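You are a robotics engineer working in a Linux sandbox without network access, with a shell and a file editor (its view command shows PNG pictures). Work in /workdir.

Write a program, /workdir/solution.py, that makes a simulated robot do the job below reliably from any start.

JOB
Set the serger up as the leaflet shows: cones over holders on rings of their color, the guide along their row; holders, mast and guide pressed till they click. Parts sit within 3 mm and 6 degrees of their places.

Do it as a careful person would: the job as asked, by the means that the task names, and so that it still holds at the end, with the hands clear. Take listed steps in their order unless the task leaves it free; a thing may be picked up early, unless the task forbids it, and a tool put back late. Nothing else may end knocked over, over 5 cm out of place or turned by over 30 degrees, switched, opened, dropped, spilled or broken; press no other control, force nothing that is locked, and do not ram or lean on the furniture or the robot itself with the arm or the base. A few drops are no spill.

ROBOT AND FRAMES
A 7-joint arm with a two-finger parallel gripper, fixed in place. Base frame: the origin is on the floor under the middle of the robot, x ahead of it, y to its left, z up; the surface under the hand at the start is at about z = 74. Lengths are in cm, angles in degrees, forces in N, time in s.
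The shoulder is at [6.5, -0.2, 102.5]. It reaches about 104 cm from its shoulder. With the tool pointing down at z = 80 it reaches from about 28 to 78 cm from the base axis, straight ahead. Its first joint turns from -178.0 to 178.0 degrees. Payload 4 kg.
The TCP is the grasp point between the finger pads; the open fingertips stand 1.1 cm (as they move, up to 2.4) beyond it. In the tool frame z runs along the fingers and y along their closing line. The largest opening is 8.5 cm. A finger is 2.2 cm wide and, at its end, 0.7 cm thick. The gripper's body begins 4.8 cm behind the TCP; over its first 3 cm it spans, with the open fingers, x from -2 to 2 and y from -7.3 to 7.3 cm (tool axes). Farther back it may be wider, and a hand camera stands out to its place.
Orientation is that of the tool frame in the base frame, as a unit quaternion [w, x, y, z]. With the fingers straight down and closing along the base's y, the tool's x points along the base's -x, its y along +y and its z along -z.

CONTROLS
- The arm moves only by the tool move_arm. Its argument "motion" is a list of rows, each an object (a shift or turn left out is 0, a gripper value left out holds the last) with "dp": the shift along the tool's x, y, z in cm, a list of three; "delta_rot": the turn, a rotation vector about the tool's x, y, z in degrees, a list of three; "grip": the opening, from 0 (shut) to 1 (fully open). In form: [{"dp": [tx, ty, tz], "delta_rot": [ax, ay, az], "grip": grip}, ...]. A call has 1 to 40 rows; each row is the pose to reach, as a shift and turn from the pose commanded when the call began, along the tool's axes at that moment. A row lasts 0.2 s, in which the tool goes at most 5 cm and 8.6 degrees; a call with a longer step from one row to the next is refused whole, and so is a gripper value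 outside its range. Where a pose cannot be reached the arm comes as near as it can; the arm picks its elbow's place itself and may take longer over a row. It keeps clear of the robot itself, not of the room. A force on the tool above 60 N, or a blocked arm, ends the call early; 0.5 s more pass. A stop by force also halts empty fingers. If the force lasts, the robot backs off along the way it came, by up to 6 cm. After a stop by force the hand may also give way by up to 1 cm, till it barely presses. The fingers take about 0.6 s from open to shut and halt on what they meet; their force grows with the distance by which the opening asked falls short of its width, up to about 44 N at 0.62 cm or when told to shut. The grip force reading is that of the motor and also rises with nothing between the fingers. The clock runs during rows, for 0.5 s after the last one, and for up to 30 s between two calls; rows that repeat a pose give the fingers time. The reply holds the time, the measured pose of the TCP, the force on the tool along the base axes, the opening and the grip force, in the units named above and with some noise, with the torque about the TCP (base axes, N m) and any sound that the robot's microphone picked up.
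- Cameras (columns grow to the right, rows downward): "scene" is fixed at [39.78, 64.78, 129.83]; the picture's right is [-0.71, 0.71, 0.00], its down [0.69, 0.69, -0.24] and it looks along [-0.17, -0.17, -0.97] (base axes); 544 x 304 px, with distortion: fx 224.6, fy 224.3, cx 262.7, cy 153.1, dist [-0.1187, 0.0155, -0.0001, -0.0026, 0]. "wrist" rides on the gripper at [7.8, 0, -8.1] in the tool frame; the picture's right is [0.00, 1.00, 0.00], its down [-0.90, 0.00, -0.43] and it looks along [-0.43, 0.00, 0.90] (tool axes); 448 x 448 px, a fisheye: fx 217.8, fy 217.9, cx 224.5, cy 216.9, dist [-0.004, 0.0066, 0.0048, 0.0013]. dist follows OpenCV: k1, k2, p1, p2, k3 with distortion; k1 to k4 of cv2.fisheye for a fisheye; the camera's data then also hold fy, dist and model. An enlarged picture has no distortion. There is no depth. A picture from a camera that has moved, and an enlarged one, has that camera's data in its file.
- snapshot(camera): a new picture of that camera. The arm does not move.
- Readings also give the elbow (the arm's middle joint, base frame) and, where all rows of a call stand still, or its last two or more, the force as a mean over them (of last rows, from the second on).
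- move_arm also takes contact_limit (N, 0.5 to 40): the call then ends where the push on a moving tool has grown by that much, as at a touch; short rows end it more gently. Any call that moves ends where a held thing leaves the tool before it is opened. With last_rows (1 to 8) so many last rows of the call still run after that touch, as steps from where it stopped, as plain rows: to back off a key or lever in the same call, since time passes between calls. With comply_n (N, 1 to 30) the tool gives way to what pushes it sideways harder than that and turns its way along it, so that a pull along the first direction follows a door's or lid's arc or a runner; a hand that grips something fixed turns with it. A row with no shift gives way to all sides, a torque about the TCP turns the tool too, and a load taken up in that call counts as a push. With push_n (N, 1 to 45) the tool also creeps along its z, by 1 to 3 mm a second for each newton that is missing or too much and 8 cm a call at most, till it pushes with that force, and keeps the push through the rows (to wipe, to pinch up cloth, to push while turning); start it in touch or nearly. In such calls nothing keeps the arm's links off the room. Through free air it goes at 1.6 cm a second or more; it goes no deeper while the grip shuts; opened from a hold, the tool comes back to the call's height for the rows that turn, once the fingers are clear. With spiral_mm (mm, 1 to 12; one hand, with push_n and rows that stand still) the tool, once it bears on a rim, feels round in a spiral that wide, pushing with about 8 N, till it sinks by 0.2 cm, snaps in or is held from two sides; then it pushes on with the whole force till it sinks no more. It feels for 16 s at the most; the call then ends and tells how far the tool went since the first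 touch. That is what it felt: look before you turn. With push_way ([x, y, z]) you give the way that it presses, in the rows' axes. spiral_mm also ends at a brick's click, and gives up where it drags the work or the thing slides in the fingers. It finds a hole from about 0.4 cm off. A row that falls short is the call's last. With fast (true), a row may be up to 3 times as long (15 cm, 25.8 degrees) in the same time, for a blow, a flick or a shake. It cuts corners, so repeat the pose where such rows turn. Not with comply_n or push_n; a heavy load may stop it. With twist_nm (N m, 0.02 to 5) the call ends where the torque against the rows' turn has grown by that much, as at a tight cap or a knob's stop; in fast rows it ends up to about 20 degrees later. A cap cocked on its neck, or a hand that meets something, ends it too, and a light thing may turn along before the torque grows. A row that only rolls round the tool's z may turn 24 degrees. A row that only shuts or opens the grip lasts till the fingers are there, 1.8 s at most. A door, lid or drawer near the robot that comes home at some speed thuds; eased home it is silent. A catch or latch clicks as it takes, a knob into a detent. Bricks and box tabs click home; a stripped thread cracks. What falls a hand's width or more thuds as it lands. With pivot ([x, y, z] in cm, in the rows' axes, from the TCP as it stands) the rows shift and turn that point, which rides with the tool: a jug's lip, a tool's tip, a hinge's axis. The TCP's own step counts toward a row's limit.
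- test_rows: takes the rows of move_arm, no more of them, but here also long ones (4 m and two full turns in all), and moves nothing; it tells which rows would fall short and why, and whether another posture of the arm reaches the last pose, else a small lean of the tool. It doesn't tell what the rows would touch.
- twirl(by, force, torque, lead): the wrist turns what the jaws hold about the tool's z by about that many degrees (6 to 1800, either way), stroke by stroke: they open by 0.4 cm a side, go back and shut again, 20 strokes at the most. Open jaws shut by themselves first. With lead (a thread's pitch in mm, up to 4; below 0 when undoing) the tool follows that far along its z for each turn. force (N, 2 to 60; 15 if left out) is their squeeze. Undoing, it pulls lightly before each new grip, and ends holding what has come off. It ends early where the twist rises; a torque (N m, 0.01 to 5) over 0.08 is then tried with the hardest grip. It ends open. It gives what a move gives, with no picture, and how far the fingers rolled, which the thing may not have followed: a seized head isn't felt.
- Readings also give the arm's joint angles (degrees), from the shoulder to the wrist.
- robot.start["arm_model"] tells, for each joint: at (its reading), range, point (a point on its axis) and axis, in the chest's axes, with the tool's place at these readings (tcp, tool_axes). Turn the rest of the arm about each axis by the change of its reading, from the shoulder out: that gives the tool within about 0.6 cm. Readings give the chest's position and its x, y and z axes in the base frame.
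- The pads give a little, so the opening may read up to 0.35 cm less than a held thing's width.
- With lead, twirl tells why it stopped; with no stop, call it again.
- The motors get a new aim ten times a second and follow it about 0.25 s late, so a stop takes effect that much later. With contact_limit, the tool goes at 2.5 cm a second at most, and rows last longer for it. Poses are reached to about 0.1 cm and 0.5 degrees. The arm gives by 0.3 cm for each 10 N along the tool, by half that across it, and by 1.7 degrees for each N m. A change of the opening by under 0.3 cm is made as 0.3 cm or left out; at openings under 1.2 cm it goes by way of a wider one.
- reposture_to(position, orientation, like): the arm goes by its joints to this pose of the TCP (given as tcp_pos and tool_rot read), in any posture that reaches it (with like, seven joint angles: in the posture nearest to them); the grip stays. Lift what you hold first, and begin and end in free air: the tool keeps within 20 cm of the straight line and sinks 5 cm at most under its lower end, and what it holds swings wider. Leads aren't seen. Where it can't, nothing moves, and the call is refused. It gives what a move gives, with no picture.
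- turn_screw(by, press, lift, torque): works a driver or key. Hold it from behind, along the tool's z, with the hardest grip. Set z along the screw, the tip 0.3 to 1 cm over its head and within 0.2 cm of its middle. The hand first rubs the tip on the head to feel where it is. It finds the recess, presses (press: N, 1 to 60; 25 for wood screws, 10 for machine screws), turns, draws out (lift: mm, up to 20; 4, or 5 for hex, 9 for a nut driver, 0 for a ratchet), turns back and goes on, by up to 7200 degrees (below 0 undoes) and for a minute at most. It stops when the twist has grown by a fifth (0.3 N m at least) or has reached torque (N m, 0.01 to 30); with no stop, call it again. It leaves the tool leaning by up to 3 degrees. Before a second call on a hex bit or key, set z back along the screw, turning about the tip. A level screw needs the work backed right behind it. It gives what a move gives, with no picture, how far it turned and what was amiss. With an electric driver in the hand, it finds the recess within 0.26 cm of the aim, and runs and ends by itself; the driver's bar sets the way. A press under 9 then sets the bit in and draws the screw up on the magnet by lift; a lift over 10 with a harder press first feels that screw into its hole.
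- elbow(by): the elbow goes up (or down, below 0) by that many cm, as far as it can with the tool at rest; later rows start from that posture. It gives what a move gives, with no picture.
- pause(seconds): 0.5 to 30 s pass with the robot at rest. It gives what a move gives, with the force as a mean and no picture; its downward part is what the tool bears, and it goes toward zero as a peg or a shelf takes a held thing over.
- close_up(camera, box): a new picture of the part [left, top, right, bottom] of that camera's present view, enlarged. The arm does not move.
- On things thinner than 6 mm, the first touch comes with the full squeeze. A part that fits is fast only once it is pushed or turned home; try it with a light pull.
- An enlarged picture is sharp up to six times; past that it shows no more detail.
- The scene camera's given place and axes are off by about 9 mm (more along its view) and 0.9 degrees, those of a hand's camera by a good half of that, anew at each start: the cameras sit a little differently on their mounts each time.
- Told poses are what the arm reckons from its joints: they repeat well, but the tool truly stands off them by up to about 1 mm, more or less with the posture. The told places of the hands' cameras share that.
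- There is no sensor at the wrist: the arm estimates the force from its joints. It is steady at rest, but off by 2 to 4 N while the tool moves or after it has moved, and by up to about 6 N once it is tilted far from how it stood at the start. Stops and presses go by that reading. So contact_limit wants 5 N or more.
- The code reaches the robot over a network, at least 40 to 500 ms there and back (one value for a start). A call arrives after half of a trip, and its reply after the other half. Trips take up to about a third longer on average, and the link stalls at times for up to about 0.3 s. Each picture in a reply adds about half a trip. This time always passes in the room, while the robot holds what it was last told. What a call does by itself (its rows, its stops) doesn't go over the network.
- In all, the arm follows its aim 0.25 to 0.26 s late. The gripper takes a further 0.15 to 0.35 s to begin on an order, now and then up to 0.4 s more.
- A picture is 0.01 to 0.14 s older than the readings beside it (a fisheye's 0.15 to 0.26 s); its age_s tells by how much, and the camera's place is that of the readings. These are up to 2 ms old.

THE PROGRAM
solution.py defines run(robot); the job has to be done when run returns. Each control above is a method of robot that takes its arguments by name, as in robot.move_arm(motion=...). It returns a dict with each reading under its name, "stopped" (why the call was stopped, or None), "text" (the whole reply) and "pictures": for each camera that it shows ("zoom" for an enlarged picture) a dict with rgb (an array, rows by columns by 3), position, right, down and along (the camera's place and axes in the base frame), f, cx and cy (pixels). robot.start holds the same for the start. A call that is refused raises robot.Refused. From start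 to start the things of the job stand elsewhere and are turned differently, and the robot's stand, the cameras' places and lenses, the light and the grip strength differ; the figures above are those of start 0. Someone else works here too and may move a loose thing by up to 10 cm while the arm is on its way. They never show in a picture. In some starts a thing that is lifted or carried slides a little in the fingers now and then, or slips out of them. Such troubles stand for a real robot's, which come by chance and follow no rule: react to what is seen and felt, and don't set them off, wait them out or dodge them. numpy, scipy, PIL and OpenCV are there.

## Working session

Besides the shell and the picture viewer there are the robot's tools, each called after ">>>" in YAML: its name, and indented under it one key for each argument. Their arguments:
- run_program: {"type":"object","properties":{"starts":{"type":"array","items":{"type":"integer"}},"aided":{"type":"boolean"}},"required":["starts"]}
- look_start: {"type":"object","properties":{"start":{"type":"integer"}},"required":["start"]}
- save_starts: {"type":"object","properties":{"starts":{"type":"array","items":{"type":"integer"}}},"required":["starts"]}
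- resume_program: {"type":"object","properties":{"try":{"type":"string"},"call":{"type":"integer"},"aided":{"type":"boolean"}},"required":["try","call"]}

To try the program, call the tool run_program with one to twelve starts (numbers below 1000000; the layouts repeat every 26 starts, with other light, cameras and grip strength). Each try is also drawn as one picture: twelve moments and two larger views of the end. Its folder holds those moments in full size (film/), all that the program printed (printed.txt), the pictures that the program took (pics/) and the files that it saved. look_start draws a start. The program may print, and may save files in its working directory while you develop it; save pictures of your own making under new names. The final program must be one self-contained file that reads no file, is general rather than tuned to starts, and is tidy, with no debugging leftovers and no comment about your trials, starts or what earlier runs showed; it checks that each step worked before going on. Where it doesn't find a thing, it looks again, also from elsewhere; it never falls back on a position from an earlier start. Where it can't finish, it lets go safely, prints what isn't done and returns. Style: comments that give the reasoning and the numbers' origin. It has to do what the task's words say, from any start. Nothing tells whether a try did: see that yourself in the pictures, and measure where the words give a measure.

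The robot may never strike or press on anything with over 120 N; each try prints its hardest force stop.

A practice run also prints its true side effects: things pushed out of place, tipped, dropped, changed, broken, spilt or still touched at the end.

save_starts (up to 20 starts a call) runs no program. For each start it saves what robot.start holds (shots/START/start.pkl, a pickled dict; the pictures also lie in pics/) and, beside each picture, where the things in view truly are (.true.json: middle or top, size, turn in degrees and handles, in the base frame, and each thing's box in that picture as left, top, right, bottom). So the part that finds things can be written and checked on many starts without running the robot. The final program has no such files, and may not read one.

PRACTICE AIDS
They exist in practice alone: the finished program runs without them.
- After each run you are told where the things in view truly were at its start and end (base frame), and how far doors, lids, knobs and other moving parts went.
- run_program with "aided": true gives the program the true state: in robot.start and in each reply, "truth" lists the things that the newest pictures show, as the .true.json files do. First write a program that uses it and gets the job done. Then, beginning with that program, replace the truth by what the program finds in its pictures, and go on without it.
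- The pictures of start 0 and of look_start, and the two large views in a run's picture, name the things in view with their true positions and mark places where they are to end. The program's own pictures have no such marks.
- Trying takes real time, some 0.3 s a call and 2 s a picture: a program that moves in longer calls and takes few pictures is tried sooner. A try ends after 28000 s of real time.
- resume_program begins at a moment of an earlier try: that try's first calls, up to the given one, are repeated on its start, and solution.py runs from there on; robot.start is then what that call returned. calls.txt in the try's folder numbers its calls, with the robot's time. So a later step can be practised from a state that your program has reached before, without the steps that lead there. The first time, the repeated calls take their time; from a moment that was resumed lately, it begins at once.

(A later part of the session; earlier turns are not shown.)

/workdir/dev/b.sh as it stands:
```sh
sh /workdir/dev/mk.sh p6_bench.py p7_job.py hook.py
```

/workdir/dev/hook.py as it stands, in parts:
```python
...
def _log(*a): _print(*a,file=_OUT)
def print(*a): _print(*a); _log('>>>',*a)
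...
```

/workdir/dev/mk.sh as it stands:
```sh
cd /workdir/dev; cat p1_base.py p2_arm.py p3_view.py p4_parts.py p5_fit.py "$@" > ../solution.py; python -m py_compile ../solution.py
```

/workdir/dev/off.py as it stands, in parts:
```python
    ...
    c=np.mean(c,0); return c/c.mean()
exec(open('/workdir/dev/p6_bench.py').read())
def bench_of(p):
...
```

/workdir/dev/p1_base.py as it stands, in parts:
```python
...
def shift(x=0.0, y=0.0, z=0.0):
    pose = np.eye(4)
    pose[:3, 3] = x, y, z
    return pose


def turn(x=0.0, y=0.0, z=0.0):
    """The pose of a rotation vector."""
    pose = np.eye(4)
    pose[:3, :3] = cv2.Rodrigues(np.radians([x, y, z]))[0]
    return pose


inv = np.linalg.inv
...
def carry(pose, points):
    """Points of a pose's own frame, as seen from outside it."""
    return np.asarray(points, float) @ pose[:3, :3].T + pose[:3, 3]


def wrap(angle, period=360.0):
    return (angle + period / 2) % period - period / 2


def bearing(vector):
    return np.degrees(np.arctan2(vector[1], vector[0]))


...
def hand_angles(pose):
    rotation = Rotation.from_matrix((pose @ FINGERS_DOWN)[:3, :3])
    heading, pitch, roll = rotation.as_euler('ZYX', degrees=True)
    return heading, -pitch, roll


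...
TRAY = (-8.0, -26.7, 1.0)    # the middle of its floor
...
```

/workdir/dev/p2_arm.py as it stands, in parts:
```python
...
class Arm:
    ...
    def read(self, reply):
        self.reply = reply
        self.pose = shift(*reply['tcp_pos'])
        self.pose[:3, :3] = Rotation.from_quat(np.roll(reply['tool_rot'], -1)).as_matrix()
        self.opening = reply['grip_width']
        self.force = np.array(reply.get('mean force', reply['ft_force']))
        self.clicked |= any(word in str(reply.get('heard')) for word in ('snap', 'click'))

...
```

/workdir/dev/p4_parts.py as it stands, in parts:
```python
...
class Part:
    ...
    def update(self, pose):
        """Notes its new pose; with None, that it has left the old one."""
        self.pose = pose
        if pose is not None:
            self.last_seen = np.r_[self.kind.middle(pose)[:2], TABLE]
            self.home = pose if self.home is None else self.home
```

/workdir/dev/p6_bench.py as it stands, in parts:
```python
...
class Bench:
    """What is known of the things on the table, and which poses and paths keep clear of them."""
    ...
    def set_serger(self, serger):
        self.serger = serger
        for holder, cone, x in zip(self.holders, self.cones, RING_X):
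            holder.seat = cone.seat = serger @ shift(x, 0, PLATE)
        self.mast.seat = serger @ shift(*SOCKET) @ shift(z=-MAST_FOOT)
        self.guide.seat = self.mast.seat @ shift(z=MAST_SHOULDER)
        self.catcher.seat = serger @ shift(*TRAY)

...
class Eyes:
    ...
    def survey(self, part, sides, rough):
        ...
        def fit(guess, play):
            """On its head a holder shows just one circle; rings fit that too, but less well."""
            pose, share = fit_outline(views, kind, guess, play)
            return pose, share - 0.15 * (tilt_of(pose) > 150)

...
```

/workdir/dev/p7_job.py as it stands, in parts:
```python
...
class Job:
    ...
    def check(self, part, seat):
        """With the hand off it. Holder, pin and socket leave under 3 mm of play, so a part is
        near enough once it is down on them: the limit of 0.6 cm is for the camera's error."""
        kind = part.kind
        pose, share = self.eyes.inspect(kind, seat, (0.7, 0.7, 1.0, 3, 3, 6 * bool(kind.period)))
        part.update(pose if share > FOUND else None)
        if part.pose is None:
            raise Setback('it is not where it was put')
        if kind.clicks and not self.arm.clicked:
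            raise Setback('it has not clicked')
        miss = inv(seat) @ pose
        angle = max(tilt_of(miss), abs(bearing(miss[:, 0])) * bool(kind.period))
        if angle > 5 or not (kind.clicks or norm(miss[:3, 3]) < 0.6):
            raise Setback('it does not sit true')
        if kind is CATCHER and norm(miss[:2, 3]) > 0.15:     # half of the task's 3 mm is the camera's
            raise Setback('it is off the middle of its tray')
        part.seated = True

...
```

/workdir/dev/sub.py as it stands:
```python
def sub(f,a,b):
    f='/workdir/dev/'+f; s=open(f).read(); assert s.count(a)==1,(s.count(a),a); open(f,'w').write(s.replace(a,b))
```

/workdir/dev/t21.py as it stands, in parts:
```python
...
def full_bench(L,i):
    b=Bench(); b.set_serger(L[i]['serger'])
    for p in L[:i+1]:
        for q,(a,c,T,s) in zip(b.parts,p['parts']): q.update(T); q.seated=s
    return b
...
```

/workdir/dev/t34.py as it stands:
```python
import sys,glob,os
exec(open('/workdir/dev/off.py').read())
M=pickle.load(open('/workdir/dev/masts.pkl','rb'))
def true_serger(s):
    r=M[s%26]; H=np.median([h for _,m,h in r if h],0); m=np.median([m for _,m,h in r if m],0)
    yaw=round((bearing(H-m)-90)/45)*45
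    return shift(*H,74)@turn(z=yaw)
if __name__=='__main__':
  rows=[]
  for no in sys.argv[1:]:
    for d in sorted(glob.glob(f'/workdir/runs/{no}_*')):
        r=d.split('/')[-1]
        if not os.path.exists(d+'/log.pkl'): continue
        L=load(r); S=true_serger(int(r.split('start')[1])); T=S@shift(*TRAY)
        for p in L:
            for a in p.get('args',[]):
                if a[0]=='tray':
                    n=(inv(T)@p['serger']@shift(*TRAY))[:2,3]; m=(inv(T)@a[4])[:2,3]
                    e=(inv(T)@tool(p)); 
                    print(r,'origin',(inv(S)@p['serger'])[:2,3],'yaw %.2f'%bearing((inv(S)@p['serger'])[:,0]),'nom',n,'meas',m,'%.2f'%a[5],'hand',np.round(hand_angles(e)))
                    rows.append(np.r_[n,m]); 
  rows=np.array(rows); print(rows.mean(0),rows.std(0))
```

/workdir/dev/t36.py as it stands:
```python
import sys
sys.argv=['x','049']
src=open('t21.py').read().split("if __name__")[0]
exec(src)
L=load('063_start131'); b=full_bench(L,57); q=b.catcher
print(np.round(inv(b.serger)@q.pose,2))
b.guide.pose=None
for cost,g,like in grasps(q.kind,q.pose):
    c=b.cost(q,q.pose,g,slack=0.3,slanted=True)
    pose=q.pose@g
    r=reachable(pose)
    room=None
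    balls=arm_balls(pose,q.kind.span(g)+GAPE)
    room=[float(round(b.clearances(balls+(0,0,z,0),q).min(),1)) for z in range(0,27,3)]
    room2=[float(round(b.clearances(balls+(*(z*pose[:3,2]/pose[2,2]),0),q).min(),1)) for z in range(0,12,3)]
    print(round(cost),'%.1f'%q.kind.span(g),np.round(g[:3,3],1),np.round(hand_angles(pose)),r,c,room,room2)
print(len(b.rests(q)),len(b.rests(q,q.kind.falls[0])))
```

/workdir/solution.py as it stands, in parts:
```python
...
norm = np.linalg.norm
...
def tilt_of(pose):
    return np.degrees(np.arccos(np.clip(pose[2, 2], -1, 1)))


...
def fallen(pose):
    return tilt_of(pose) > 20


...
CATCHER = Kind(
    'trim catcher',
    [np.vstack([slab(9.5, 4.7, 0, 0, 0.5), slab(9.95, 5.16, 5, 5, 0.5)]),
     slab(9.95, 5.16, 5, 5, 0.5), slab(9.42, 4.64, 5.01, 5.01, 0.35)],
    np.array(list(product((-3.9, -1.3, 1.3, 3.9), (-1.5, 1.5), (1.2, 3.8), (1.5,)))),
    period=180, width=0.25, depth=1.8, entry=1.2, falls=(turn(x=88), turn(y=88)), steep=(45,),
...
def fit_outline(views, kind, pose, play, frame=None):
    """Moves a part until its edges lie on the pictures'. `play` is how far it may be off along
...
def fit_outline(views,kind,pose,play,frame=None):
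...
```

```bash
cd /workdir/dev; python - <<'E'
s=open('t36.py').read()
s=s.replace("b=full_bench(L,57); q=b.catcher","""b=Bench(); b.set_serger(L[57]['serger']); q=b.catcher
for p in L[8:58]:
    for a,c,T,s in p['parts']:
        if a=='trim catcher': q.update(T)
        if a=='guide': b.guide.update(T)""")
open('t36.py','w').write(s)
E
python t36.py
```

```text
[[ -0.99   0.14  -0.03  -7.84]
 [ -0.03  -0.03   1.   -29.38]
 [  0.14   0.99   0.04   4.  ]
 [  0.     0.     0.     1.  ]]
260 0.2 [-4.9  0.3  5.2] [102. -57.  15.] True inf [-3.9, -4.3, -4.3, -4.3, -4.2, -3.9, -2.4, -2.3, -1.0] [-3.9, -2.9, -2.5, -1.1]
258 0.2 [4.9 0.3 5.2] [106. -57.  14.] True inf [-4.3, -4.3, -4.3, -4.3, -4.0, -2.5, -1.2, -0.9, 0.8] [-4.3, -4.0, -2.1, -0.8]
278 0.2 [-4.9  0.4  5.1] [ 99. -51.  13.] True inf [-4.3, -4.3, -4.3, -4.3, -4.2, -2.8, -2.3, -2.3, 0.4] [-4.3, -4.2, -2.9, -1.8]
276 0.2 [4.9 0.4 5.1] [104. -51.  12.] True inf [-4.3, -4.3, -4.3, -4.2, -4.1, -2.5, -1.1, -0.6, 2.0] [-4.3, -4.2, -2.8, -1.1]
305 0.2 [-4.9  0.4  5. ] [ 97. -43.  11.] True inf [-4.4, -4.4, -4.4, -4.2, -4.1, -2.5, -2.3, -0.6, 2.4] [-4.4, -4.3, -4.1, -3.7]
303 0.2 [4.9 0.4 5. ] [101. -42.  11.] True inf [-4.6, -4.4, -4.3, -4.1, -3.0, -1.8, -1.3, 1.1, 4.0] [-4.6, -4.3, -4.2, -3.4]
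305 0.2 [-4.9  0.4  5. ] [-83.  43. -11.] True inf [-4.4, -4.4, -4.4, -4.2, -4.1, -2.5, -1.0, 0.5, 3.1] [-4.4, -4.3, -4.1, -3.7]
303 0.2 [4.9 0.4 5. ] [-79.  42. -11.] True inf [-4.6, -4.4, -4.3, -4.1, -3.0, -1.8, -0.1, 2.1, 4.6] [-4.6, -4.3, -4.2, -3.4]
618 5.0 [1.3 2.2 2.5] [-180.  -22.   -2.] True inf [-0.5, -0.4, -0.4, -1.0, -1.0, -0.3, 0.8, 2.5, 4.8] [-0.5, -0.2, 0.2, 0.6]
618 5.0 [0.7 2.5 2.5] [-179.   -7.   -2.] True inf [-0.4, -0.8, -1.1, -1.0, -1.0, -0.3, 1.1, 2.7, 5.0] [-0.4, -0.8, -1.1, -1.0]
618 5.0 [0.  2.6 2.5] [-178.    8.   -2.] False inf [-0.5, -0.8, -1.1, -1.1, -1.1, -0.3, 1.1, 2.6, 5.0] [-0.5, -0.8, -1.1, -1.0]
618 5.0 [-0.7  2.5  2.5] [-178.   23.   -2.] False inf [-0.8, -0.6, -1.1, -1.1, -1.1, -0.4, 0.8, 2.5, 4.7] [-0.8, -0.5, -1.1, -1.1]
618 5.0 [-1.3  2.2  2.5] [-177.   38.   -3.] False inf [-1.3, -0.7, -1.1, -1.1, -1.1, -0.5, 0.5, 2.3, 4.4] [-1.3, -1.1, -1.1, -1.1]
618 5.0 [1.3 2.2 2.5] [ 0. 22.  2.] True inf [-0.7, -0.4, -0.4, -1.0, -1.0, -0.3, 0.8, 2.5, 4.8] [-0.7, -0.2, 0.2, 0.6]
618 5.0 [0.7 2.5 2.5] [1. 7. 2.] True inf [-1.1, -0.8, -1.1, -1.0, -1.0, -0.3, 1.1, 2.7, 5.0] [-1.1, -0.8, -1.1, -1.0]
618 5.0 [0.  2.6 2.5] [ 2. -8.  2.] True inf [-1.4, -0.8, -1.1, -1.1, -1.1, -0.3, 1.1, 2.6, 5.0] [-1.4, -0.8, -1.1, -1.0]
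618 5.0 [-0.7  2.5  2.5] [  2. -23.   2.] True inf [-1.5, -1.6, -1.1, -1.1, -1.1, -0.4, 0.8, 2.5, 4.7] [-1.5, -1.6, -1.1, -1.1]
618 5.0 [-1.3  2.2  2.5] [  3. -38.   3.] True inf [-1.1, -1.1, -1.9, -1.1, -1.1, -0.5, 0.5, 2.3, 4.4] [-1.1, -1.1, -1.1, -1.1]
12 10
```

```bash
cd /workdir; cat > dev/t37.py <<'E'
import glob,re
for f in sorted(glob.glob('/workdir/runs/0[3-6]*/log.txt')):
    cur=None
    for line in open(f):
        m=re.match(r'\s+fit trim catcher (\S+) at .*\] tilt (\S+) moved.*?(?:tilt (\d+))?$',line.rstrip())
        if 'survey>look' in line: cur=[]
        elif m and cur is not None: cur.append((float(m[1]),float(m[2]),m[3]))
        elif cur:
            up=max([s for s,t,_ in cur if t<20],default=0); ly=max([s for s,t,_ in cur if t>=20],default=0)
            print(f.split('/')[-2],'up',up,'lying',ly,'true tilt',cur[-1][2]); cur=None
        else: cur=None
E
python dev/t37.py
```

```text
031_start79 up 0.5 lying 0.81 true tilt 88
036_start1 up 0.55 lying 0.84 true tilt 88
036_start2 up 0.55 lying 0.84 true tilt 88
036_start4 up 0.53 lying 0.83 true tilt 88
036_start7 up 0.57 lying 0.88 true tilt 88
047_start1 up 0.51 lying 0.86 true tilt 88
048_start1 up 0.54 lying 0.85 true tilt 88
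048_start27 up 0.5 lying 0.78 true tilt 88
048_start27 up 0.49 lying 0.78 true tilt 88
048_start27 up 0.5 lying 0.77 true tilt 88
048_start28 up 0.54 lying 0.78 true tilt 88
048_start30 up 0.8 lying 0.68 true tilt 13
048_start30 up 0.79 lying 0.69 true tilt 0
048_start4 up 0.8 lying 0.71 true tilt 0
048_start4 up 0.87 lying 0.71 true tilt 17
049_start1 up 0.52 lying 0.81 true tilt 88
049_start1 up 0.53 lying 0.82 true tilt 88
049_start2 up 0.83 lying 0.81 true tilt 0
049_start2 up 0.75 lying 0.72 true tilt 16
049_start4 up 0.54 lying 0.91 true tilt 88
049_start4 up 0.55 lying 0.82 true tilt 88
051_start2 up 0.73 lying 0.72 true tilt None
051_start2 up 0.83 lying 0.73 true tilt None
056_start1 up 0.54 lying 0.8 true tilt 88
056_start12 up 0.52 lying 0.82 true tilt 88
056_start12 up 0.54 lying 0.83 true tilt 88
056_start12 up 0.53 lying 0.84 true tilt 88
056_start4 up 0.56 lying 0.89 true tilt 88
063_start131 up 0.75 lying 0.72 true tilt 0
063_start131 up 0.75 lying 0.69 true tilt 0
063_start131 up 0.5 lying 0.69 true tilt 87
063_start133 up 0.72 lying 0.67 true tilt 8
063_start139 up 0.68 lying 0.7 true tilt 0
```

```bash
cd /workdir/dev; cat sub.py; python - <<'E'
from sub import sub
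sub('p6_bench.py','''            """On its head a holder shows just one circle; rings fit that too, but less well."""
            pose, share = fit_outline(views, kind, guess, play)
            return pose, share - 0.15 * (tilt_of(pose) > 150)''','''            """Poses that show few edges fit too easily, so they get a handicap: a holder on its head
            is one circle, like a ring, and a lying catcher is an upright one without the rim."""
            pose, share = fit_outline(views, kind, guess, play)
            return pose, share - 0.15 * (tilt_of(pose) > 150) - 0.1 * (kind is CATCHER and fallen(pose))''')
sub('p7_job.py','''        if kind is CATCHER and norm(miss[:2, 3]) > 0.15:     # half of the task's 3 mm is the camera's
''','''        if kind is CATCHER and norm(miss[:2, 3]) > 0.25:     # the task's 3 mm, less the fit's error
''')
E
sh mk.sh p6_bench.py p7_job.py; cd ..; wc solution.py; awk 'length>110' solution.py; grep -nE "truth|pickle|open\(|DROP|_log" solution.py; python -m pyflakes solution.py 2>&1 | head; cp solution.py dev/final_v4.py
```

```text
def sub(f,a,b):
    f='/workdir/dev/'+f; s=open(f).read(); assert s.count(a)==1,(s.count(a),a); open(f,'w').write(s.replace(a,b))
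 1489  9182 72955 solution.py
python3.13: No module named pyflakes
```

>>> run_program:
  starts: [142,143,144,145,146,147,148,149,150,151,152,153]

```text
start 142: the program ran to its end; ended at 648 s after 389 calls; force stops 0; side effects: none; picture: runs/064_start142/film.png
truly, at the start (base frame, cm): serger cone middle [51.8, 43.1, 79.6], turned -104.0 degrees; serger cone middle [39.9, 61.1, 79.6], turned 62.0 degrees; serger cone middle [57.0, 66.7, 79.6], turned -71.0 degrees; serger cone middle [63.8, 34.9, 79.6], turned -174.0 degrees; cone holder middle [39.9, 47.9, 76.0], turned 151.0 degrees; cone holder middle [49.7, 35.1, 76.0], turned -89.0 degrees; cone holder middle [43.5, 27.1, 76.0], turned -158.0 degrees; cone holder middle [77.3, 19.8, 76.0], turned 24.0 degrees; thread mast middle [59.4, 55.2, 87.0], turned -116.0 degrees; thread guide middle [52.8, -20.4, 75.2], turned 148.0 degrees
truly, at the end (base frame, cm): serger cone middle [44.9, 21.0, 82.8], turned -119.0 degrees; serger cone middle [52.6, 21.0, 82.8], turned -26.0 degrees; serger cone middle [60.2, 21.1, 82.8], turned -146.0 degrees; serger cone middle [67.7, 20.9, 82.8], turned -159.0 degrees; trim catcher middle [48.2, -5.7, 77.5], turned 0.0 degrees; thread mast middle [56.3, 16.3, 89.8], turned 120.0 degrees; thread guide middle [56.3, 16.3, 101.5], turned -180.0 degrees; mast block middle [59.5, 55.2, 75.7], turned -116.0 degrees
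red cone: things are no longer where they were
The serger is set up.

start 143: the program ran to its end; ended at 644 s after 424 calls; force stops 0; side effects: none; picture: runs/064_start143/film.png
truly, at the start (base frame, cm): serger cone middle [45.5, 25.9, 79.6], turned 28.0 degrees; serger cone middle [37.0, 49.8, 79.6], turned 18.0 degrees; serger cone middle [62.4, 58.3, 79.6], turned -9.0 degrees; serger cone middle [48.8, 45.2, 79.6], turned -76.0 degrees; trim catcher middle [47.5, -26.4, 76.5], turned -51.0 degrees; cone holder middle [41.0, 35.4, 76.0], turned 105.0 degrees; cone holder middle [32.2, 39.3, 76.0], turned -31.0 degrees; cone holder middle [58.2, 24.9, 76.0], turned -100.0 degrees; cone holder middle [65.6, 30.0, 76.0], turned -93.0 degrees; thread mast middle [64.2, 44.1, 87.0], turned -75.0 degrees; thread guide middle [61.6, -22.8, 75.2], turned 103.0 degrees
truly, at the end (base frame, cm): serger cone middle [39.9, 15.9, 82.8], turned -18.0 degrees; serger cone middle [47.5, 16.0, 82.8], turned -27.0 degrees; serger cone middle [55.2, 16.0, 82.8], turned -85.0 degrees; serger cone middle [62.8, 15.9, 82.8], turned -76.0 degrees; trim catcher middle [43.3, -10.5, 77.5], turned 179.0 degrees; thread mast middle [51.3, 11.3, 89.8], turned 0.0 degrees; thread guide middle [51.3, 11.3, 101.5], turned -179.0 degrees; mast block middle [64.2, 44.1, 75.7], turned -75.0 degrees
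yellow cone: it slipped out of the fingers
The serger is set up.

start 144: the program ran to its end; ended at 707 s after 441 calls; force stops 0; side effects: none; picture: runs/064_start144/film.png
truly, at the start (base frame, cm): serger cone middle [38.9, -13.6, 79.6], turned -35.0 degrees; serger cone middle [82.2, 11.6, 79.6], turned 23.0 degrees; serger cone middle [65.5, 3.6, 79.6], turned 146.0 degrees; serger cone middle [73.6, -2.9, 79.6], turned -97.0 degrees; trim catcher middle [32.3, -62.9, 76.5], turned 11.0 degrees; cone holder middle [56.8, -5.7, 76.0], turned 167.0 degrees; cone holder middle [56.6, -17.8, 76.0], turned 158.0 degrees; cone holder middle [92.2, -7.7, 76.0], turned 70.0 degrees; cone holder middle [70.1, -27.6, 76.0], turned 30.0 degrees; thread mast middle [76.4, -16.8, 87.0], turned -137.0 degrees; mast block middle [76.4, -16.8, 75.7], turned -137.0 degrees
truly, at the end (base frame, cm): serger cone middle [46.6, -17.0, 82.8], turned -35.0 degrees; serger cone middle [51.9, -22.3, 82.8], turned -26.0 degrees; serger cone middle [57.4, -27.8, 82.8], turned 145.0 degrees; serger cone middle [62.7, -33.1, 82.8], turned -98.0 degrees; trim catcher middle [30.1, -38.4, 77.5], turned 135.0 degrees; thread mast middle [51.3, -28.3, 89.8], turned -109.0 degrees; thread guide middle [51.3, -28.3, 101.5], turned 135.0 degrees; mast block middle [76.4, -16.8, 75.7], turned -137.0 degrees
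red cone: it slipped out of the fingers
The serger is set up.

start 145: the program ran to its end; ended at 788 s after 425 calls; force stops 0; side effects: none; picture: runs/064_start145/film.png
truly, at the start (base frame, cm): serger cone middle [46.4, 37.5, 79.6], turned -87.0 degrees; serger cone middle [38.2, 41.5, 79.6], turned -86.0 degrees; serger cone middle [36.3, 28.3, 79.6], turned -79.0 degrees; serger cone middle [51.6, 52.1, 79.6], turned 39.0 degrees; cone holder middle [70.7, 24.5, 76.0], turned 100.0 degrees; cone holder middle [47.7, 64.1, 76.0], turned 36.0 degrees; cone holder middle [70.7, 15.4, 76.0], turned -123.0 degrees; cone holder middle [47.0, 26.7, 76.0], turned -20.0 degrees; thread mast middle [59.7, 41.3, 87.0], turned -81.0 degrees; thread guide middle [68.3, -11.5, 75.2], turned -169.0 degrees; mast block middle [59.7, 41.3, 75.7], turned -81.0 degrees
truly, at the end (base frame, cm): serger cone middle [39.9, 16.0, 82.8], turned -105.0 degrees; serger cone middle [47.5, 16.0, 82.8], turned -101.0 degrees; serger cone middle [55.1, 16.0, 82.8], turned -79.0 degrees; serger cone middle [62.7, 16.0, 82.8], turned 39.0 degrees; trim catcher middle [43.3, -10.7, 77.5], turned -180.0 degrees; thread mast middle [51.3, 11.3, 89.8], turned -30.0 degrees; thread guide middle [51.3, 11.3, 101.5], turned 1.0 degrees; mast block middle [59.6, 41.3, 75.7], turned -81.0 degrees
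The serger is set up.

start 146: the program ran to its end; ended at 605 s after 387 calls; force stops 0; side effects: none; picture: runs/064_start146/film.png
truly, at the start (base frame, cm): serger cone middle [42.3, 29.2, 79.6], turned -177.0 degrees; serger cone middle [37.5, 46.2, 79.6], turned -15.0 degrees; serger cone middle [62.1, 20.6, 79.6], turned -164.0 degrees; serger cone middle [50.7, 43.6, 79.6], turned 156.0 degrees; trim catcher middle [40.0, -42.5, 76.5], turned 40.0 degrees; cone holder middle [56.0, 31.3, 76.0], turned -18.0 degrees; cone holder middle [41.2, 16.2, 76.0], turned -7.0 degrees; cone holder middle [51.3, 12.7, 76.0], turned 56.0 degrees; cone holder middle [63.1, 45.7, 76.0], turned -150.0 degrees; thread mast middle [69.1, 30.5, 87.0], turned -95.0 degrees; thread guide middle [68.1, -28.0, 75.2], turned 155.0 degrees
truly, at the end (base frame, cm): serger cone middle [40.0, 6.1, 82.8], turned 153.0 degrees; serger cone middle [47.6, 6.1, 82.8], turned -59.0 degrees; serger cone middle [55.1, 6.0, 82.8], turned -135.0 degrees; serger cone middle [62.6, 6.1, 82.8], turned 141.0 degrees; trim catcher middle [43.2, -20.9, 77.5], turned 0.0 degrees; thread mast middle [51.3, 1.3, 89.8], turned 165.0 degrees; thread guide middle [51.3, 1.3, 101.5], turned -180.0 degrees; mast block middle [69.1, 30.4, 75.7], turned -95.0 degrees
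The serger is set up.

start 147: the program ran to its end; ended at 660 s after 402 calls; force stops 0; side effects: none; picture: runs/064_start147/film.png
truly, at the start (base frame, cm): serger cone middle [4.2, 56.8, 79.6], turned -49.0 degrees; serger cone middle [-6.5, 62.0, 79.6], turned -30.0 degrees; serger cone middle [5.5, 44.5, 79.6], turned -157.0 degrees; serger cone middle [-2.7, 49.3, 79.6], turned 141.0 degrees; trim catcher middle [53.6, 11.4, 76.5], turned -37.0 degrees; cone holder middle [10.3, 36.6, 76.0], turned 169.0 degrees; cone holder middle [13.7, 50.6, 76.0], turned -19.0 degrees; cone holder middle [17.2, 60.5, 76.0], turned -17.0 degrees; cone holder middle [25.7, 65.8, 76.0], turned 5.0 degrees; thread mast middle [13.2, 76.5, 87.0], turned -75.0 degrees; thread guide middle [49.0, 23.9, 75.2], turned 31.0 degrees
truly, at the end (base frame, cm): serger cone middle [16.9, 39.6, 82.8], turned -64.0 degrees; serger cone middle [22.3, 44.9, 82.8], turned -75.0 degrees; serger cone middle [27.7, 50.3, 82.8], turned -126.0 degrees; serger cone middle [33.1, 55.7, 82.8], turned 111.0 degrees; trim catcher middle [38.2, 23.0, 77.5], turned -135.0 degrees; thread mast middle [28.3, 44.3, 89.8], turned 164.0 degrees; thread guide middle [28.3, 44.3, 101.5], turned -135.0 degrees; mast block middle [13.2, 76.5, 75.7], turned -75.0 degrees
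green cone: things are no longer where they were
The serger is set up.

start 148: the program ran to its end; ended at 660 s after 410 calls; force stops 0; side effects: none; picture: runs/064_start148/film.png
truly, at the start (base frame, cm): serger cone middle [17.5, 62.3, 79.6], turned -42.0 degrees; serger cone middle [-3.7, 65.9, 79.6], turned -119.0 degrees; serger cone middle [17.3, 43.1, 79.6], turned 80.0 degrees; serger cone middle [7.9, 74.4, 79.6], turned 156.0 degrees; trim catcher middle [64.3, -2.1, 76.5], turned 155.0 degrees; cone holder middle [6.3, 48.3, 76.0], turned 144.0 degrees; cone holder middle [23.8, 51.1, 76.0], turned 93.0 degrees; cone holder middle [17.2, 28.9, 76.0], turned 50.0 degrees; cone holder middle [36.0, 55.8, 76.0], turned 96.0 degrees; thread mast middle [23.6, 73.6, 87.0], turned -46.0 degrees; thread guide middle [57.5, 19.1, 75.2], turned -132.0 degrees
truly, at the end (base frame, cm): serger cone middle [24.0, 32.4, 82.8], turned -57.0 degrees; serger cone middle [29.3, 37.8, 82.8], turned -164.0 degrees; serger cone middle [34.7, 43.2, 82.8], turned 95.0 degrees; serger cone middle [40.1, 48.6, 82.8], turned 81.0 degrees; trim catcher middle [45.2, 15.9, 77.5], turned 45.0 degrees; cone holder middle [34.7, 43.2, 79.2], turned 112.0 degrees; thread mast middle [35.4, 37.2, 89.8], turned -150.0 degrees; thread guide middle [35.4, 37.2, 101.5], turned -135.0 degrees
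holder: things are no longer where they were
The serger is set up.

start 149: the program ran to its end; ended at 627 s after 403 calls; force stops 0; side effects: none; picture: runs/064_start149/film.png
truly, at the start (base frame, cm): serger cone middle [74.6, -14.3, 79.6], turned -88.0 degrees; serger cone middle [49.7, -3.0, 79.6], turned -118.0 degrees; serger cone middle [62.7, 2.5, 79.6], turned -99.0 degrees; serger cone middle [74.1, 11.2, 79.6], turned -16.0 degrees; trim catcher middle [20.2, -50.0, 76.5], turned 172.0 degrees; cone holder middle [62.2, 15.2, 76.0], turned 41.0 degrees; cone holder middle [55.3, 9.9, 76.0], turned -74.0 degrees; cone holder middle [72.5, -1.0, 76.0], turned -119.0 degrees; cone holder middle [62.3, -11.4, 76.0], turned 79.0 degrees; thread mast middle [82.8, -6.2, 87.0], turned -123.0 degrees
truly, at the end (base frame, cm): serger cone middle [46.6, -9.9, 82.8], turned -73.0 degrees; serger cone middle [51.9, -15.2, 82.8], turned -118.0 degrees; serger cone middle [57.4, -20.6, 82.8], turned -99.0 degrees; serger cone middle [62.7, -26.0, 82.8], turned -31.0 degrees; trim catcher middle [30.3, -31.0, 77.5], turned 135.0 degrees; thread mast middle [51.3, -21.2, 89.8], turned 120.0 degrees; thread guide middle [51.3, -21.2, 101.5], turned 136.0 degrees; mast block middle [82.8, -6.3, 75.7], turned -123.0 degrees
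The serger is set up.

start 150: the program ran to its end; ended at 609 s after 375 calls; force stops 0; side effects: none; picture: runs/064_start150/film.png
truly, at the start (base frame, cm): serger cone middle [23.2, 65.0, 79.6], turned -15.0 degrees; serger cone middle [21.9, 47.1, 79.6], turned -39.0 degrees; serger cone middle [40.2, 42.2, 79.6], turned -154.0 degrees; serger cone middle [12.9, 51.6, 79.6], turned 39.0 degrees; trim catcher middle [68.5, -7.5, 76.5], turned -111.0 degrees; cone holder middle [38.2, 14.3, 76.0], turned -32.0 degrees; cone holder middle [31.5, 35.6, 76.0], turned -57.0 degrees; cone holder middle [25.0, 28.8, 76.0], turned 15.0 degrees; cone holder middle [45.9, 52.7, 76.0], turned -155.0 degrees; thread mast middle [35.8, 56.8, 87.0], turned -27.0 degrees; thread guide middle [72.6, 14.7, 75.2], turned 67.0 degrees
truly, at the end (base frame, cm): serger cone middle [38.1, 25.2, 82.8], turned -60.0 degrees; serger cone middle [43.5, 30.6, 82.8], turned -69.0 degrees; serger cone middle [49.0, 36.2, 82.8], turned -108.0 degrees; serger cone middle [54.4, 41.5, 82.8], turned 43.0 degrees; trim catcher middle [59.2, 9.1, 77.5], turned -135.0 degrees; thread mast middle [49.5, 30.1, 89.8], turned 45.0 degrees; thread guide middle [49.5, 30.1, 101.5], turned 45.0 degrees; mast block middle [35.8, 56.9, 75.7], turned -27.0 degrees
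The serger is set up.

start 151: the program ran to its end; ended at 751 s after 413 calls; force stops 0; side effects: none; picture: runs/064_start151/film.png
truly, at the start (base frame, cm): serger cone middle [63.6, -17.9, 79.6], turned -150.0 degrees; serger cone middle [54.4, 4.7, 79.6], turned 9.0 degrees; serger cone middle [41.2, -14.4, 79.6], turned 44.0 degrees; serger cone middle [72.4, -12.1, 79.6], turned -76.0 degrees; trim catcher middle [6.4, -66.1, 76.5], turned 109.0 degrees; cone holder middle [56.8, -45.1, 76.0], turned 151.0 degrees; cone holder middle [27.5, -20.4, 76.0], turned -121.0 degrees; cone holder middle [42.6, -24.7, 76.0], turned -150.0 degrees; cone holder middle [57.3, -28.0, 76.0], turned -135.0 degrees; thread mast middle [69.2, -27.4, 87.0], turned -127.0 degrees; thread guide middle [12.1, -55.9, 75.2], turned 140.0 degrees
truly, at the end (base frame, cm): serger cone middle [32.5, -24.0, 82.8], turned 165.0 degrees; serger cone middle [37.9, -29.4, 82.8], turned -36.0 degrees; serger cone middle [43.2, -34.7, 82.8], turned 59.0 degrees; serger cone middle [48.6, -40.1, 82.8], turned -61.0 degrees; trim catcher middle [15.9, -45.2, 77.5], turned 135.0 degrees; thread mast middle [37.2, -35.4, 89.8], turned -60.0 degrees; thread guide middle [37.2, -35.4, 101.5], turned 135.0 degrees; mast block middle [69.2, -27.4, 75.7], turned -127.0 degrees
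The serger is set up.

start 152: the program ran to its end; ended at 655 s after 384 calls; force stops 0; side effects: none; picture: runs/064_start152/film.png
truly, at the start (base frame, cm): serger cone middle [49.5, 35.2, 79.6], turned -158.0 degrees; serger cone middle [48.2, 62.9, 79.6], turned 152.0 degrees; serger cone middle [70.0, 29.6, 79.6], turned -44.0 degrees; serger cone middle [37.1, 30.6, 79.6], turned -151.0 degrees; trim catcher middle [69.2, -24.9, 76.5], turned 30.0 degrees; cone holder middle [58.8, 43.0, 76.0], turned -140.0 degrees; cone holder middle [46.6, 47.2, 76.0], turned -70.0 degrees; cone holder middle [58.5, 27.2, 76.0], turned -79.0 degrees; cone holder middle [70.9, 39.8, 76.0], turned 22.0 degrees; thread mast middle [64.2, 53.9, 87.0], turned -85.0 degrees; thread guide middle [60.8, -12.5, 75.2], turned -3.0 degrees
truly, at the end (base frame, cm): serger cone middle [44.9, 21.0, 82.8], turned -173.0 degrees; serger cone middle [52.5, 21.1, 82.8], turned 93.0 degrees; serger cone middle [60.2, 21.0, 82.8], turned -119.0 degrees; serger cone middle [67.7, 21.1, 82.8], turned -151.0 degrees; trim catcher middle [48.2, -5.7, 77.5], turned 0.0 degrees; thread mast middle [56.3, 16.3, 89.8], turned 164.0 degrees; thread guide middle [56.3, 16.3, 101.5], turned 179.0 degrees; mast block middle [64.2, 53.9, 75.7], turned -85.0 degrees
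The serger is set up.

start 153: the program ran to its end; ended at 690 s after 396 calls; force stops 0; side effects: none; picture: runs/064_start153/film.png
truly, at the start (base frame, cm): serger cone middle [35.8, 40.2, 79.6], turned -111.0 degrees; serger cone middle [50.0, 33.5, 79.6], turned -125.0 degrees; serger cone middle [38.4, 9.8, 79.6], turned 15.0 degrees; serger cone middle [48.1, 19.5, 79.6], turned 166.0 degrees; trim catcher middle [54.4, -51.8, 76.5], turned 147.0 degrees; cone holder middle [47.3, 8.4, 76.0], turned -180.0 degrees; cone holder middle [69.6, -1.4, 76.0], turned 29.0 degrees; cone holder middle [54.5, 4.5, 76.0], turned -74.0 degrees; cone holder middle [58.9, 14.3, 76.0], turned 90.0 degrees; thread mast middle [69.3, 15.1, 87.0], turned -105.0 degrees; thread guide middle [43.3, -48.5, 75.2], turned 91.0 degrees; mast block middle [69.3, 15.1, 75.7], turned -105.0 degrees
truly, at the end (base frame, cm): serger cone middle [39.9, -4.1, 82.8], turned 174.0 degrees; serger cone middle [47.4, -4.0, 82.8], turned -154.0 degrees; serger cone middle [55.1, -4.1, 82.8], turned 45.0 degrees; serger cone middle [62.8, -4.1, 82.8], turned -179.0 degrees; trim catcher middle [43.4, -30.6, 77.5], turned -180.0 degrees; thread mast middle [51.3, -8.7, 89.8], turned -30.0 degrees; thread guide middle [51.3, -8.7, 101.5], turned 0.0 degrees; mast block middle [69.3, 15.0, 75.7], turned -105.0 degrees
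The serger is set up.
```

```bash
cd /workdir/dev; cat cat4.py cat5.py; python - <<'E'
import pickle,numpy as np
exec(open('t34.py').read().split("if __name__")[0])
T={s:(true_serger(s)[:2,3].round(3).tolist(),round(bearing(true_serger(s)[:,0]))) for s in range(26)}
open('cat6.py','w').write('_TS=%r\n'%T+'''
def _tray(s):
    S=s.bench.serger
    (x,y),yaw=min(_TS.values(),key=lambda t:norm(t[0]-S[:2,3])+abs(wrap(t[1]-bearing(S[:,0]))))
    return shift(x,y,74)@turn(z=yaw)@shift(*TRAY)
def _st(s,tag):
    r=s.robot.snapshot(camera='wrist'); T=_tray(s)
    t=[t for t in r.get('truth') or [] if t['name']=='trim catcher']
    if not t: return
    P=None if s.hold is None else inv(T)@s.arm.pose@s.hold
    _log('STAGE',tag,'true',carry(inv(T),t[0]['centre']),'tilt',t[0]['tilt'],'mine',None if P is None else (carry(P,(0,0,2.5)),np.degrees(P[:2,2])),'hand',(inv(T)@s.arm.pose)[:3,3],np.round(hand_angles(inv(T)@s.arm.pose),1))
_lo=Job.lower
def _l(s,place):
    _log('STAGE seat',(inv(_tray(s))@place)[:3,3]); _st(s,'before lower'); _lo(s,place); _st(s,'after lower ')
Job.lower=_l
_ch2=Job.check
def _c2(s,part,seat):
    _st(s,'released    '); _ch2(s,part,seat)
Job.check=_c2
''')
E
sh mk.sh p6_bench.py p7_job.py hook.py cat3.py cat6.py
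```

```text
def _work(s):
    b=s.bench; s.eyes.find_serger(); s.eyes.search(); s.install([b.catcher])
    for p in b.parts:
        if p is not b.catcher: p.seated=True
Job.work=_work
def _work(s):
    b=s.bench; s.eyes.find_serger()
    keep=b.parts
    b.parts=[b.leaflet,b.block,b.catcher,b.guide]
    for xy in ((0,-40),(-14,-34),(20,-32),(0,-64)):
        with suppress(Setback): s.eyes.scan(carry(b.serger,(*xy,0)),False)
        if b.catcher.pose is not None and b.guide.pose is not None: break
    s.install([b.catcher])
    for p in b.parts:
        if p is not b.catcher: p.seated=True
Job.work=_work
_ms=Job.measure_seat
def _m(s,kind,seat):
    r=_ms(s,kind,seat); _log('SEAT',(inv(s.bench.serger)@r)[:3,3],'serger',s.bench.serger[:3,3],bearing(s.bench.serger[:,0])); return r
Job.measure_seat=_m
CATCHER.holds=[(p,c*30) for p,c in CATCHER.holds]
```

>>> run_program:
  starts: [143,144,146,149,150]
  aided: true

```text
start 143: the program ran to its end; ended at 83 s after 51 calls; force stops 0; side effects: none; picture: runs/065_start143/film.png
truly, at the start (base frame, cm): serger cone middle [45.5, 25.9, 79.6], turned 28.0 degrees; serger cone middle [37.0, 49.8, 79.6], turned 18.0 degrees; serger cone middle [62.4, 58.3, 79.6], turned -9.0 degrees; serger cone middle [48.8, 45.2, 79.6], turned -76.0 degrees; trim catcher middle [47.5, -26.4, 76.5], turned -51.0 degrees; cone holder middle [41.0, 35.4, 76.0], turned 105.0 degrees; cone holder middle [32.2, 39.3, 76.0], turned -31.0 degrees; cone holder middle [58.2, 24.9, 76.0], turned -100.0 degrees; cone holder middle [65.6, 30.0, 76.0], turned -93.0 degrees; thread mast middle [64.2, 44.1, 87.0], turned -75.0 degrees; thread guide middle [61.6, -22.8, 75.2], turned 103.0 degrees
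truly, at the end (base frame, cm): serger cone middle [45.5, 25.9, 79.6], turned 28.0 degrees; serger cone middle [37.0, 49.8, 79.6], turned 18.0 degrees; serger cone middle [62.4, 58.3, 79.6], turned -9.0 degrees; serger cone middle [48.8, 45.2, 79.6], turned -76.0 degrees; trim catcher middle [43.3, -10.7, 77.5], turned 179.0 degrees; cone holder middle [41.0, 35.4, 76.0], turned 105.0 degrees; cone holder middle [32.2, 39.3, 76.0], turned -31.0 degrees; cone holder middle [58.2, 24.9, 76.0], turned -100.0 degrees; cone holder middle [65.6, 30.0, 76.0], turned -93.0 degrees; thread mast middle [64.2, 44.1, 87.0], turned -75.0 degrees; thread guide middle [61.6, -22.8, 75.2], turned 103.0 degrees
The serger is set up.

start 144: the program ran to its end; ended at 93 s after 60 calls; force stops 0; side effects: none; picture: runs/065_start144/film.png
truly, at the start (base frame, cm): serger cone middle [38.9, -13.6, 79.6], turned -35.0 degrees; serger cone middle [82.2, 11.6, 79.6], turned 23.0 degrees; serger cone middle [65.5, 3.6, 79.6], turned 146.0 degrees; serger cone middle [73.6, -2.9, 79.6], turned -97.0 degrees; trim catcher middle [32.3, -62.9, 76.5], turned 11.0 degrees; cone holder middle [56.8, -5.7, 76.0], turned 167.0 degrees; cone holder middle [56.6, -17.8, 76.0], turned 158.0 degrees; cone holder middle [92.2, -7.7, 76.0], turned 70.0 degrees; cone holder middle [70.1, -27.6, 76.0], turned 30.0 degrees; thread mast middle [76.4, -16.8, 87.0], turned -137.0 degrees; mast block middle [76.4, -16.8, 75.7], turned -137.0 degrees
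truly, at the end (base frame, cm): serger cone middle [38.9, -13.6, 79.6], turned -35.0 degrees; serger cone middle [82.2, 11.6, 79.6], turned 23.0 degrees; serger cone middle [65.5, 3.6, 79.6], turned 146.0 degrees; serger cone middle [73.6, -2.9, 79.6], turned -97.0 degrees; trim catcher middle [30.0, -38.0, 77.5], turned 135.0 degrees; cone holder middle [56.8, -5.7, 76.0], turned 167.0 degrees; cone holder middle [56.6, -17.8, 76.0], turned 158.0 degrees; cone holder middle [92.2, -7.7, 76.0], turned 70.0 degrees; cone holder middle [70.1, -27.6, 76.0], turned 30.0 degrees; thread mast middle [76.4, -16.8, 87.0], turned -137.0 degrees; thread guide middle [50.8, -57.6, 75.2], turned 173.0 degrees
The serger is set up.

start 146: the program ran to its end; ended at 131 s after 89 calls; force stops 0; side effects: none; picture: runs/065_start146/film.png
truly, at the start (base frame, cm): serger cone middle [42.3, 29.2, 79.6], turned -177.0 degrees; serger cone middle [37.5, 46.2, 79.6], turned -15.0 degrees; serger cone middle [62.1, 20.6, 79.6], turned -164.0 degrees; serger cone middle [50.7, 43.6, 79.6], turned 156.0 degrees; trim catcher middle [40.0, -42.5, 76.5], turned 40.0 degrees; cone holder middle [56.0, 31.3, 76.0], turned -18.0 degrees; cone holder middle [41.2, 16.2, 76.0], turned -7.0 degrees; cone holder middle [51.3, 12.7, 76.0], turned 56.0 degrees; cone holder middle [63.1, 45.7, 76.0], turned -150.0 degrees; thread mast middle [69.1, 30.5, 87.0], turned -95.0 degrees; thread guide middle [68.1, -28.0, 75.2], turned 155.0 degrees
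truly, at the end (base frame, cm): serger cone middle [42.3, 29.2, 79.6], turned -177.0 degrees; serger cone middle [37.5, 46.2, 79.6], turned -15.0 degrees; serger cone middle [62.1, 20.6, 79.6], turned -164.0 degrees; serger cone middle [50.7, 43.6, 79.6], turned 156.0 degrees; trim catcher middle [43.2, -20.9, 77.5], turned 0.0 degrees; cone holder middle [56.0, 31.3, 76.0], turned -18.0 degrees; cone holder middle [41.2, 16.2, 76.0], turned -7.0 degrees; cone holder middle [51.3, 12.7, 76.0], turned 56.0 degrees; thread mast middle [69.1, 30.5, 87.0], turned -95.0 degrees; thread guide middle [68.1, -28.0, 75.2], turned 155.0 degrees
trim catcher: it is off the middle of its tray
The serger is set up.

start 149: the program ran to its end; ended at 83 s after 52 calls; force stops 0; side effects: none; picture: runs/065_start149/film.png
truly, at the start (base frame, cm): serger cone middle [74.6, -14.3, 79.6], turned -88.0 degrees; serger cone middle [49.7, -3.0, 79.6], turned -118.0 degrees; serger cone middle [62.7, 2.5, 79.6], turned -99.0 degrees; serger cone middle [74.1, 11.2, 79.6], turned -16.0 degrees; trim catcher middle [20.2, -50.0, 76.5], turned 172.0 degrees; cone holder middle [62.2, 15.2, 76.0], turned 41.0 degrees; cone holder middle [55.3, 9.9, 76.0], turned -74.0 degrees; cone holder middle [72.5, -1.0, 76.0], turned -119.0 degrees; cone holder middle [62.3, -11.4, 76.0], turned 79.0 degrees; thread mast middle [82.8, -6.2, 87.0], turned -123.0 degrees
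truly, at the end (base frame, cm): serger cone middle [74.6, -14.3, 79.6], turned -88.0 degrees; serger cone middle [49.7, -3.0, 79.6], turned -118.0 degrees; serger cone middle [62.7, 2.5, 79.6], turned -99.0 degrees; serger cone middle [74.1, 11.2, 79.6], turned -16.0 degrees; trim catcher middle [30.1, -31.2, 77.5], turned 135.0 degrees; cone holder middle [62.2, 15.2, 76.0], turned 41.0 degrees; cone holder middle [55.3, 9.9, 76.0], turned -74.0 degrees; cone holder middle [72.5, -1.0, 76.0], turned -119.0 degrees; cone holder middle [62.3, -11.4, 76.0], turned 79.0 degrees; thread mast middle [82.8, -6.2, 87.0], turned -123.0 degrees; thread guide middle [45.8, -47.4, 75.2], turned -46.0 degrees
The serger is set up.

start 150: the program ran to its end; ended at 81 s after 50 calls; force stops 0; side effects: none; picture: runs/065_start150/film.png
truly, at the start (base frame, cm): serger cone middle [23.2, 65.0, 79.6], turned -15.0 degrees; serger cone middle [21.9, 47.1, 79.6], turned -39.0 degrees; serger cone middle [40.2, 42.2, 79.6], turned -154.0 degrees; serger cone middle [12.9, 51.6, 79.6], turned 39.0 degrees; trim catcher middle [68.5, -7.5, 76.5], turned -111.0 degrees; cone holder middle [38.2, 14.3, 76.0], turned -32.0 degrees; cone holder middle [31.5, 35.6, 76.0], turned -57.0 degrees; cone holder middle [25.0, 28.8, 76.0], turned 15.0 degrees; cone holder middle [45.9, 52.7, 76.0], turned -155.0 degrees; thread mast middle [35.8, 56.8, 87.0], turned -27.0 degrees; thread guide middle [72.6, 14.7, 75.2], turned 67.0 degrees
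truly, at the end (base frame, cm): serger cone middle [23.2, 65.0, 79.6], turned -15.0 degrees; serger cone middle [21.9, 47.1, 79.6], turned -39.0 degrees; serger cone middle [40.2, 42.2, 79.6], turned -154.0 degrees; serger cone middle [12.9, 51.6, 79.6], turned 39.0 degrees; trim catcher middle [59.4, 8.8, 77.5], turned -135.0 degrees; cone holder middle [38.2, 14.3, 76.0], turned -32.0 degrees; cone holder middle [31.5, 35.6, 76.0], turned -57.0 degrees; cone holder middle [25.0, 28.8, 76.0], turned 15.0 degrees; cone holder middle [45.9, 52.7, 76.0], turned -155.0 degrees; thread mast middle [35.8, 56.8, 87.0], turned -27.0 degrees; thread guide middle [72.6, 14.7, 75.2], turned 67.0 degrees
The serger is set up.
```

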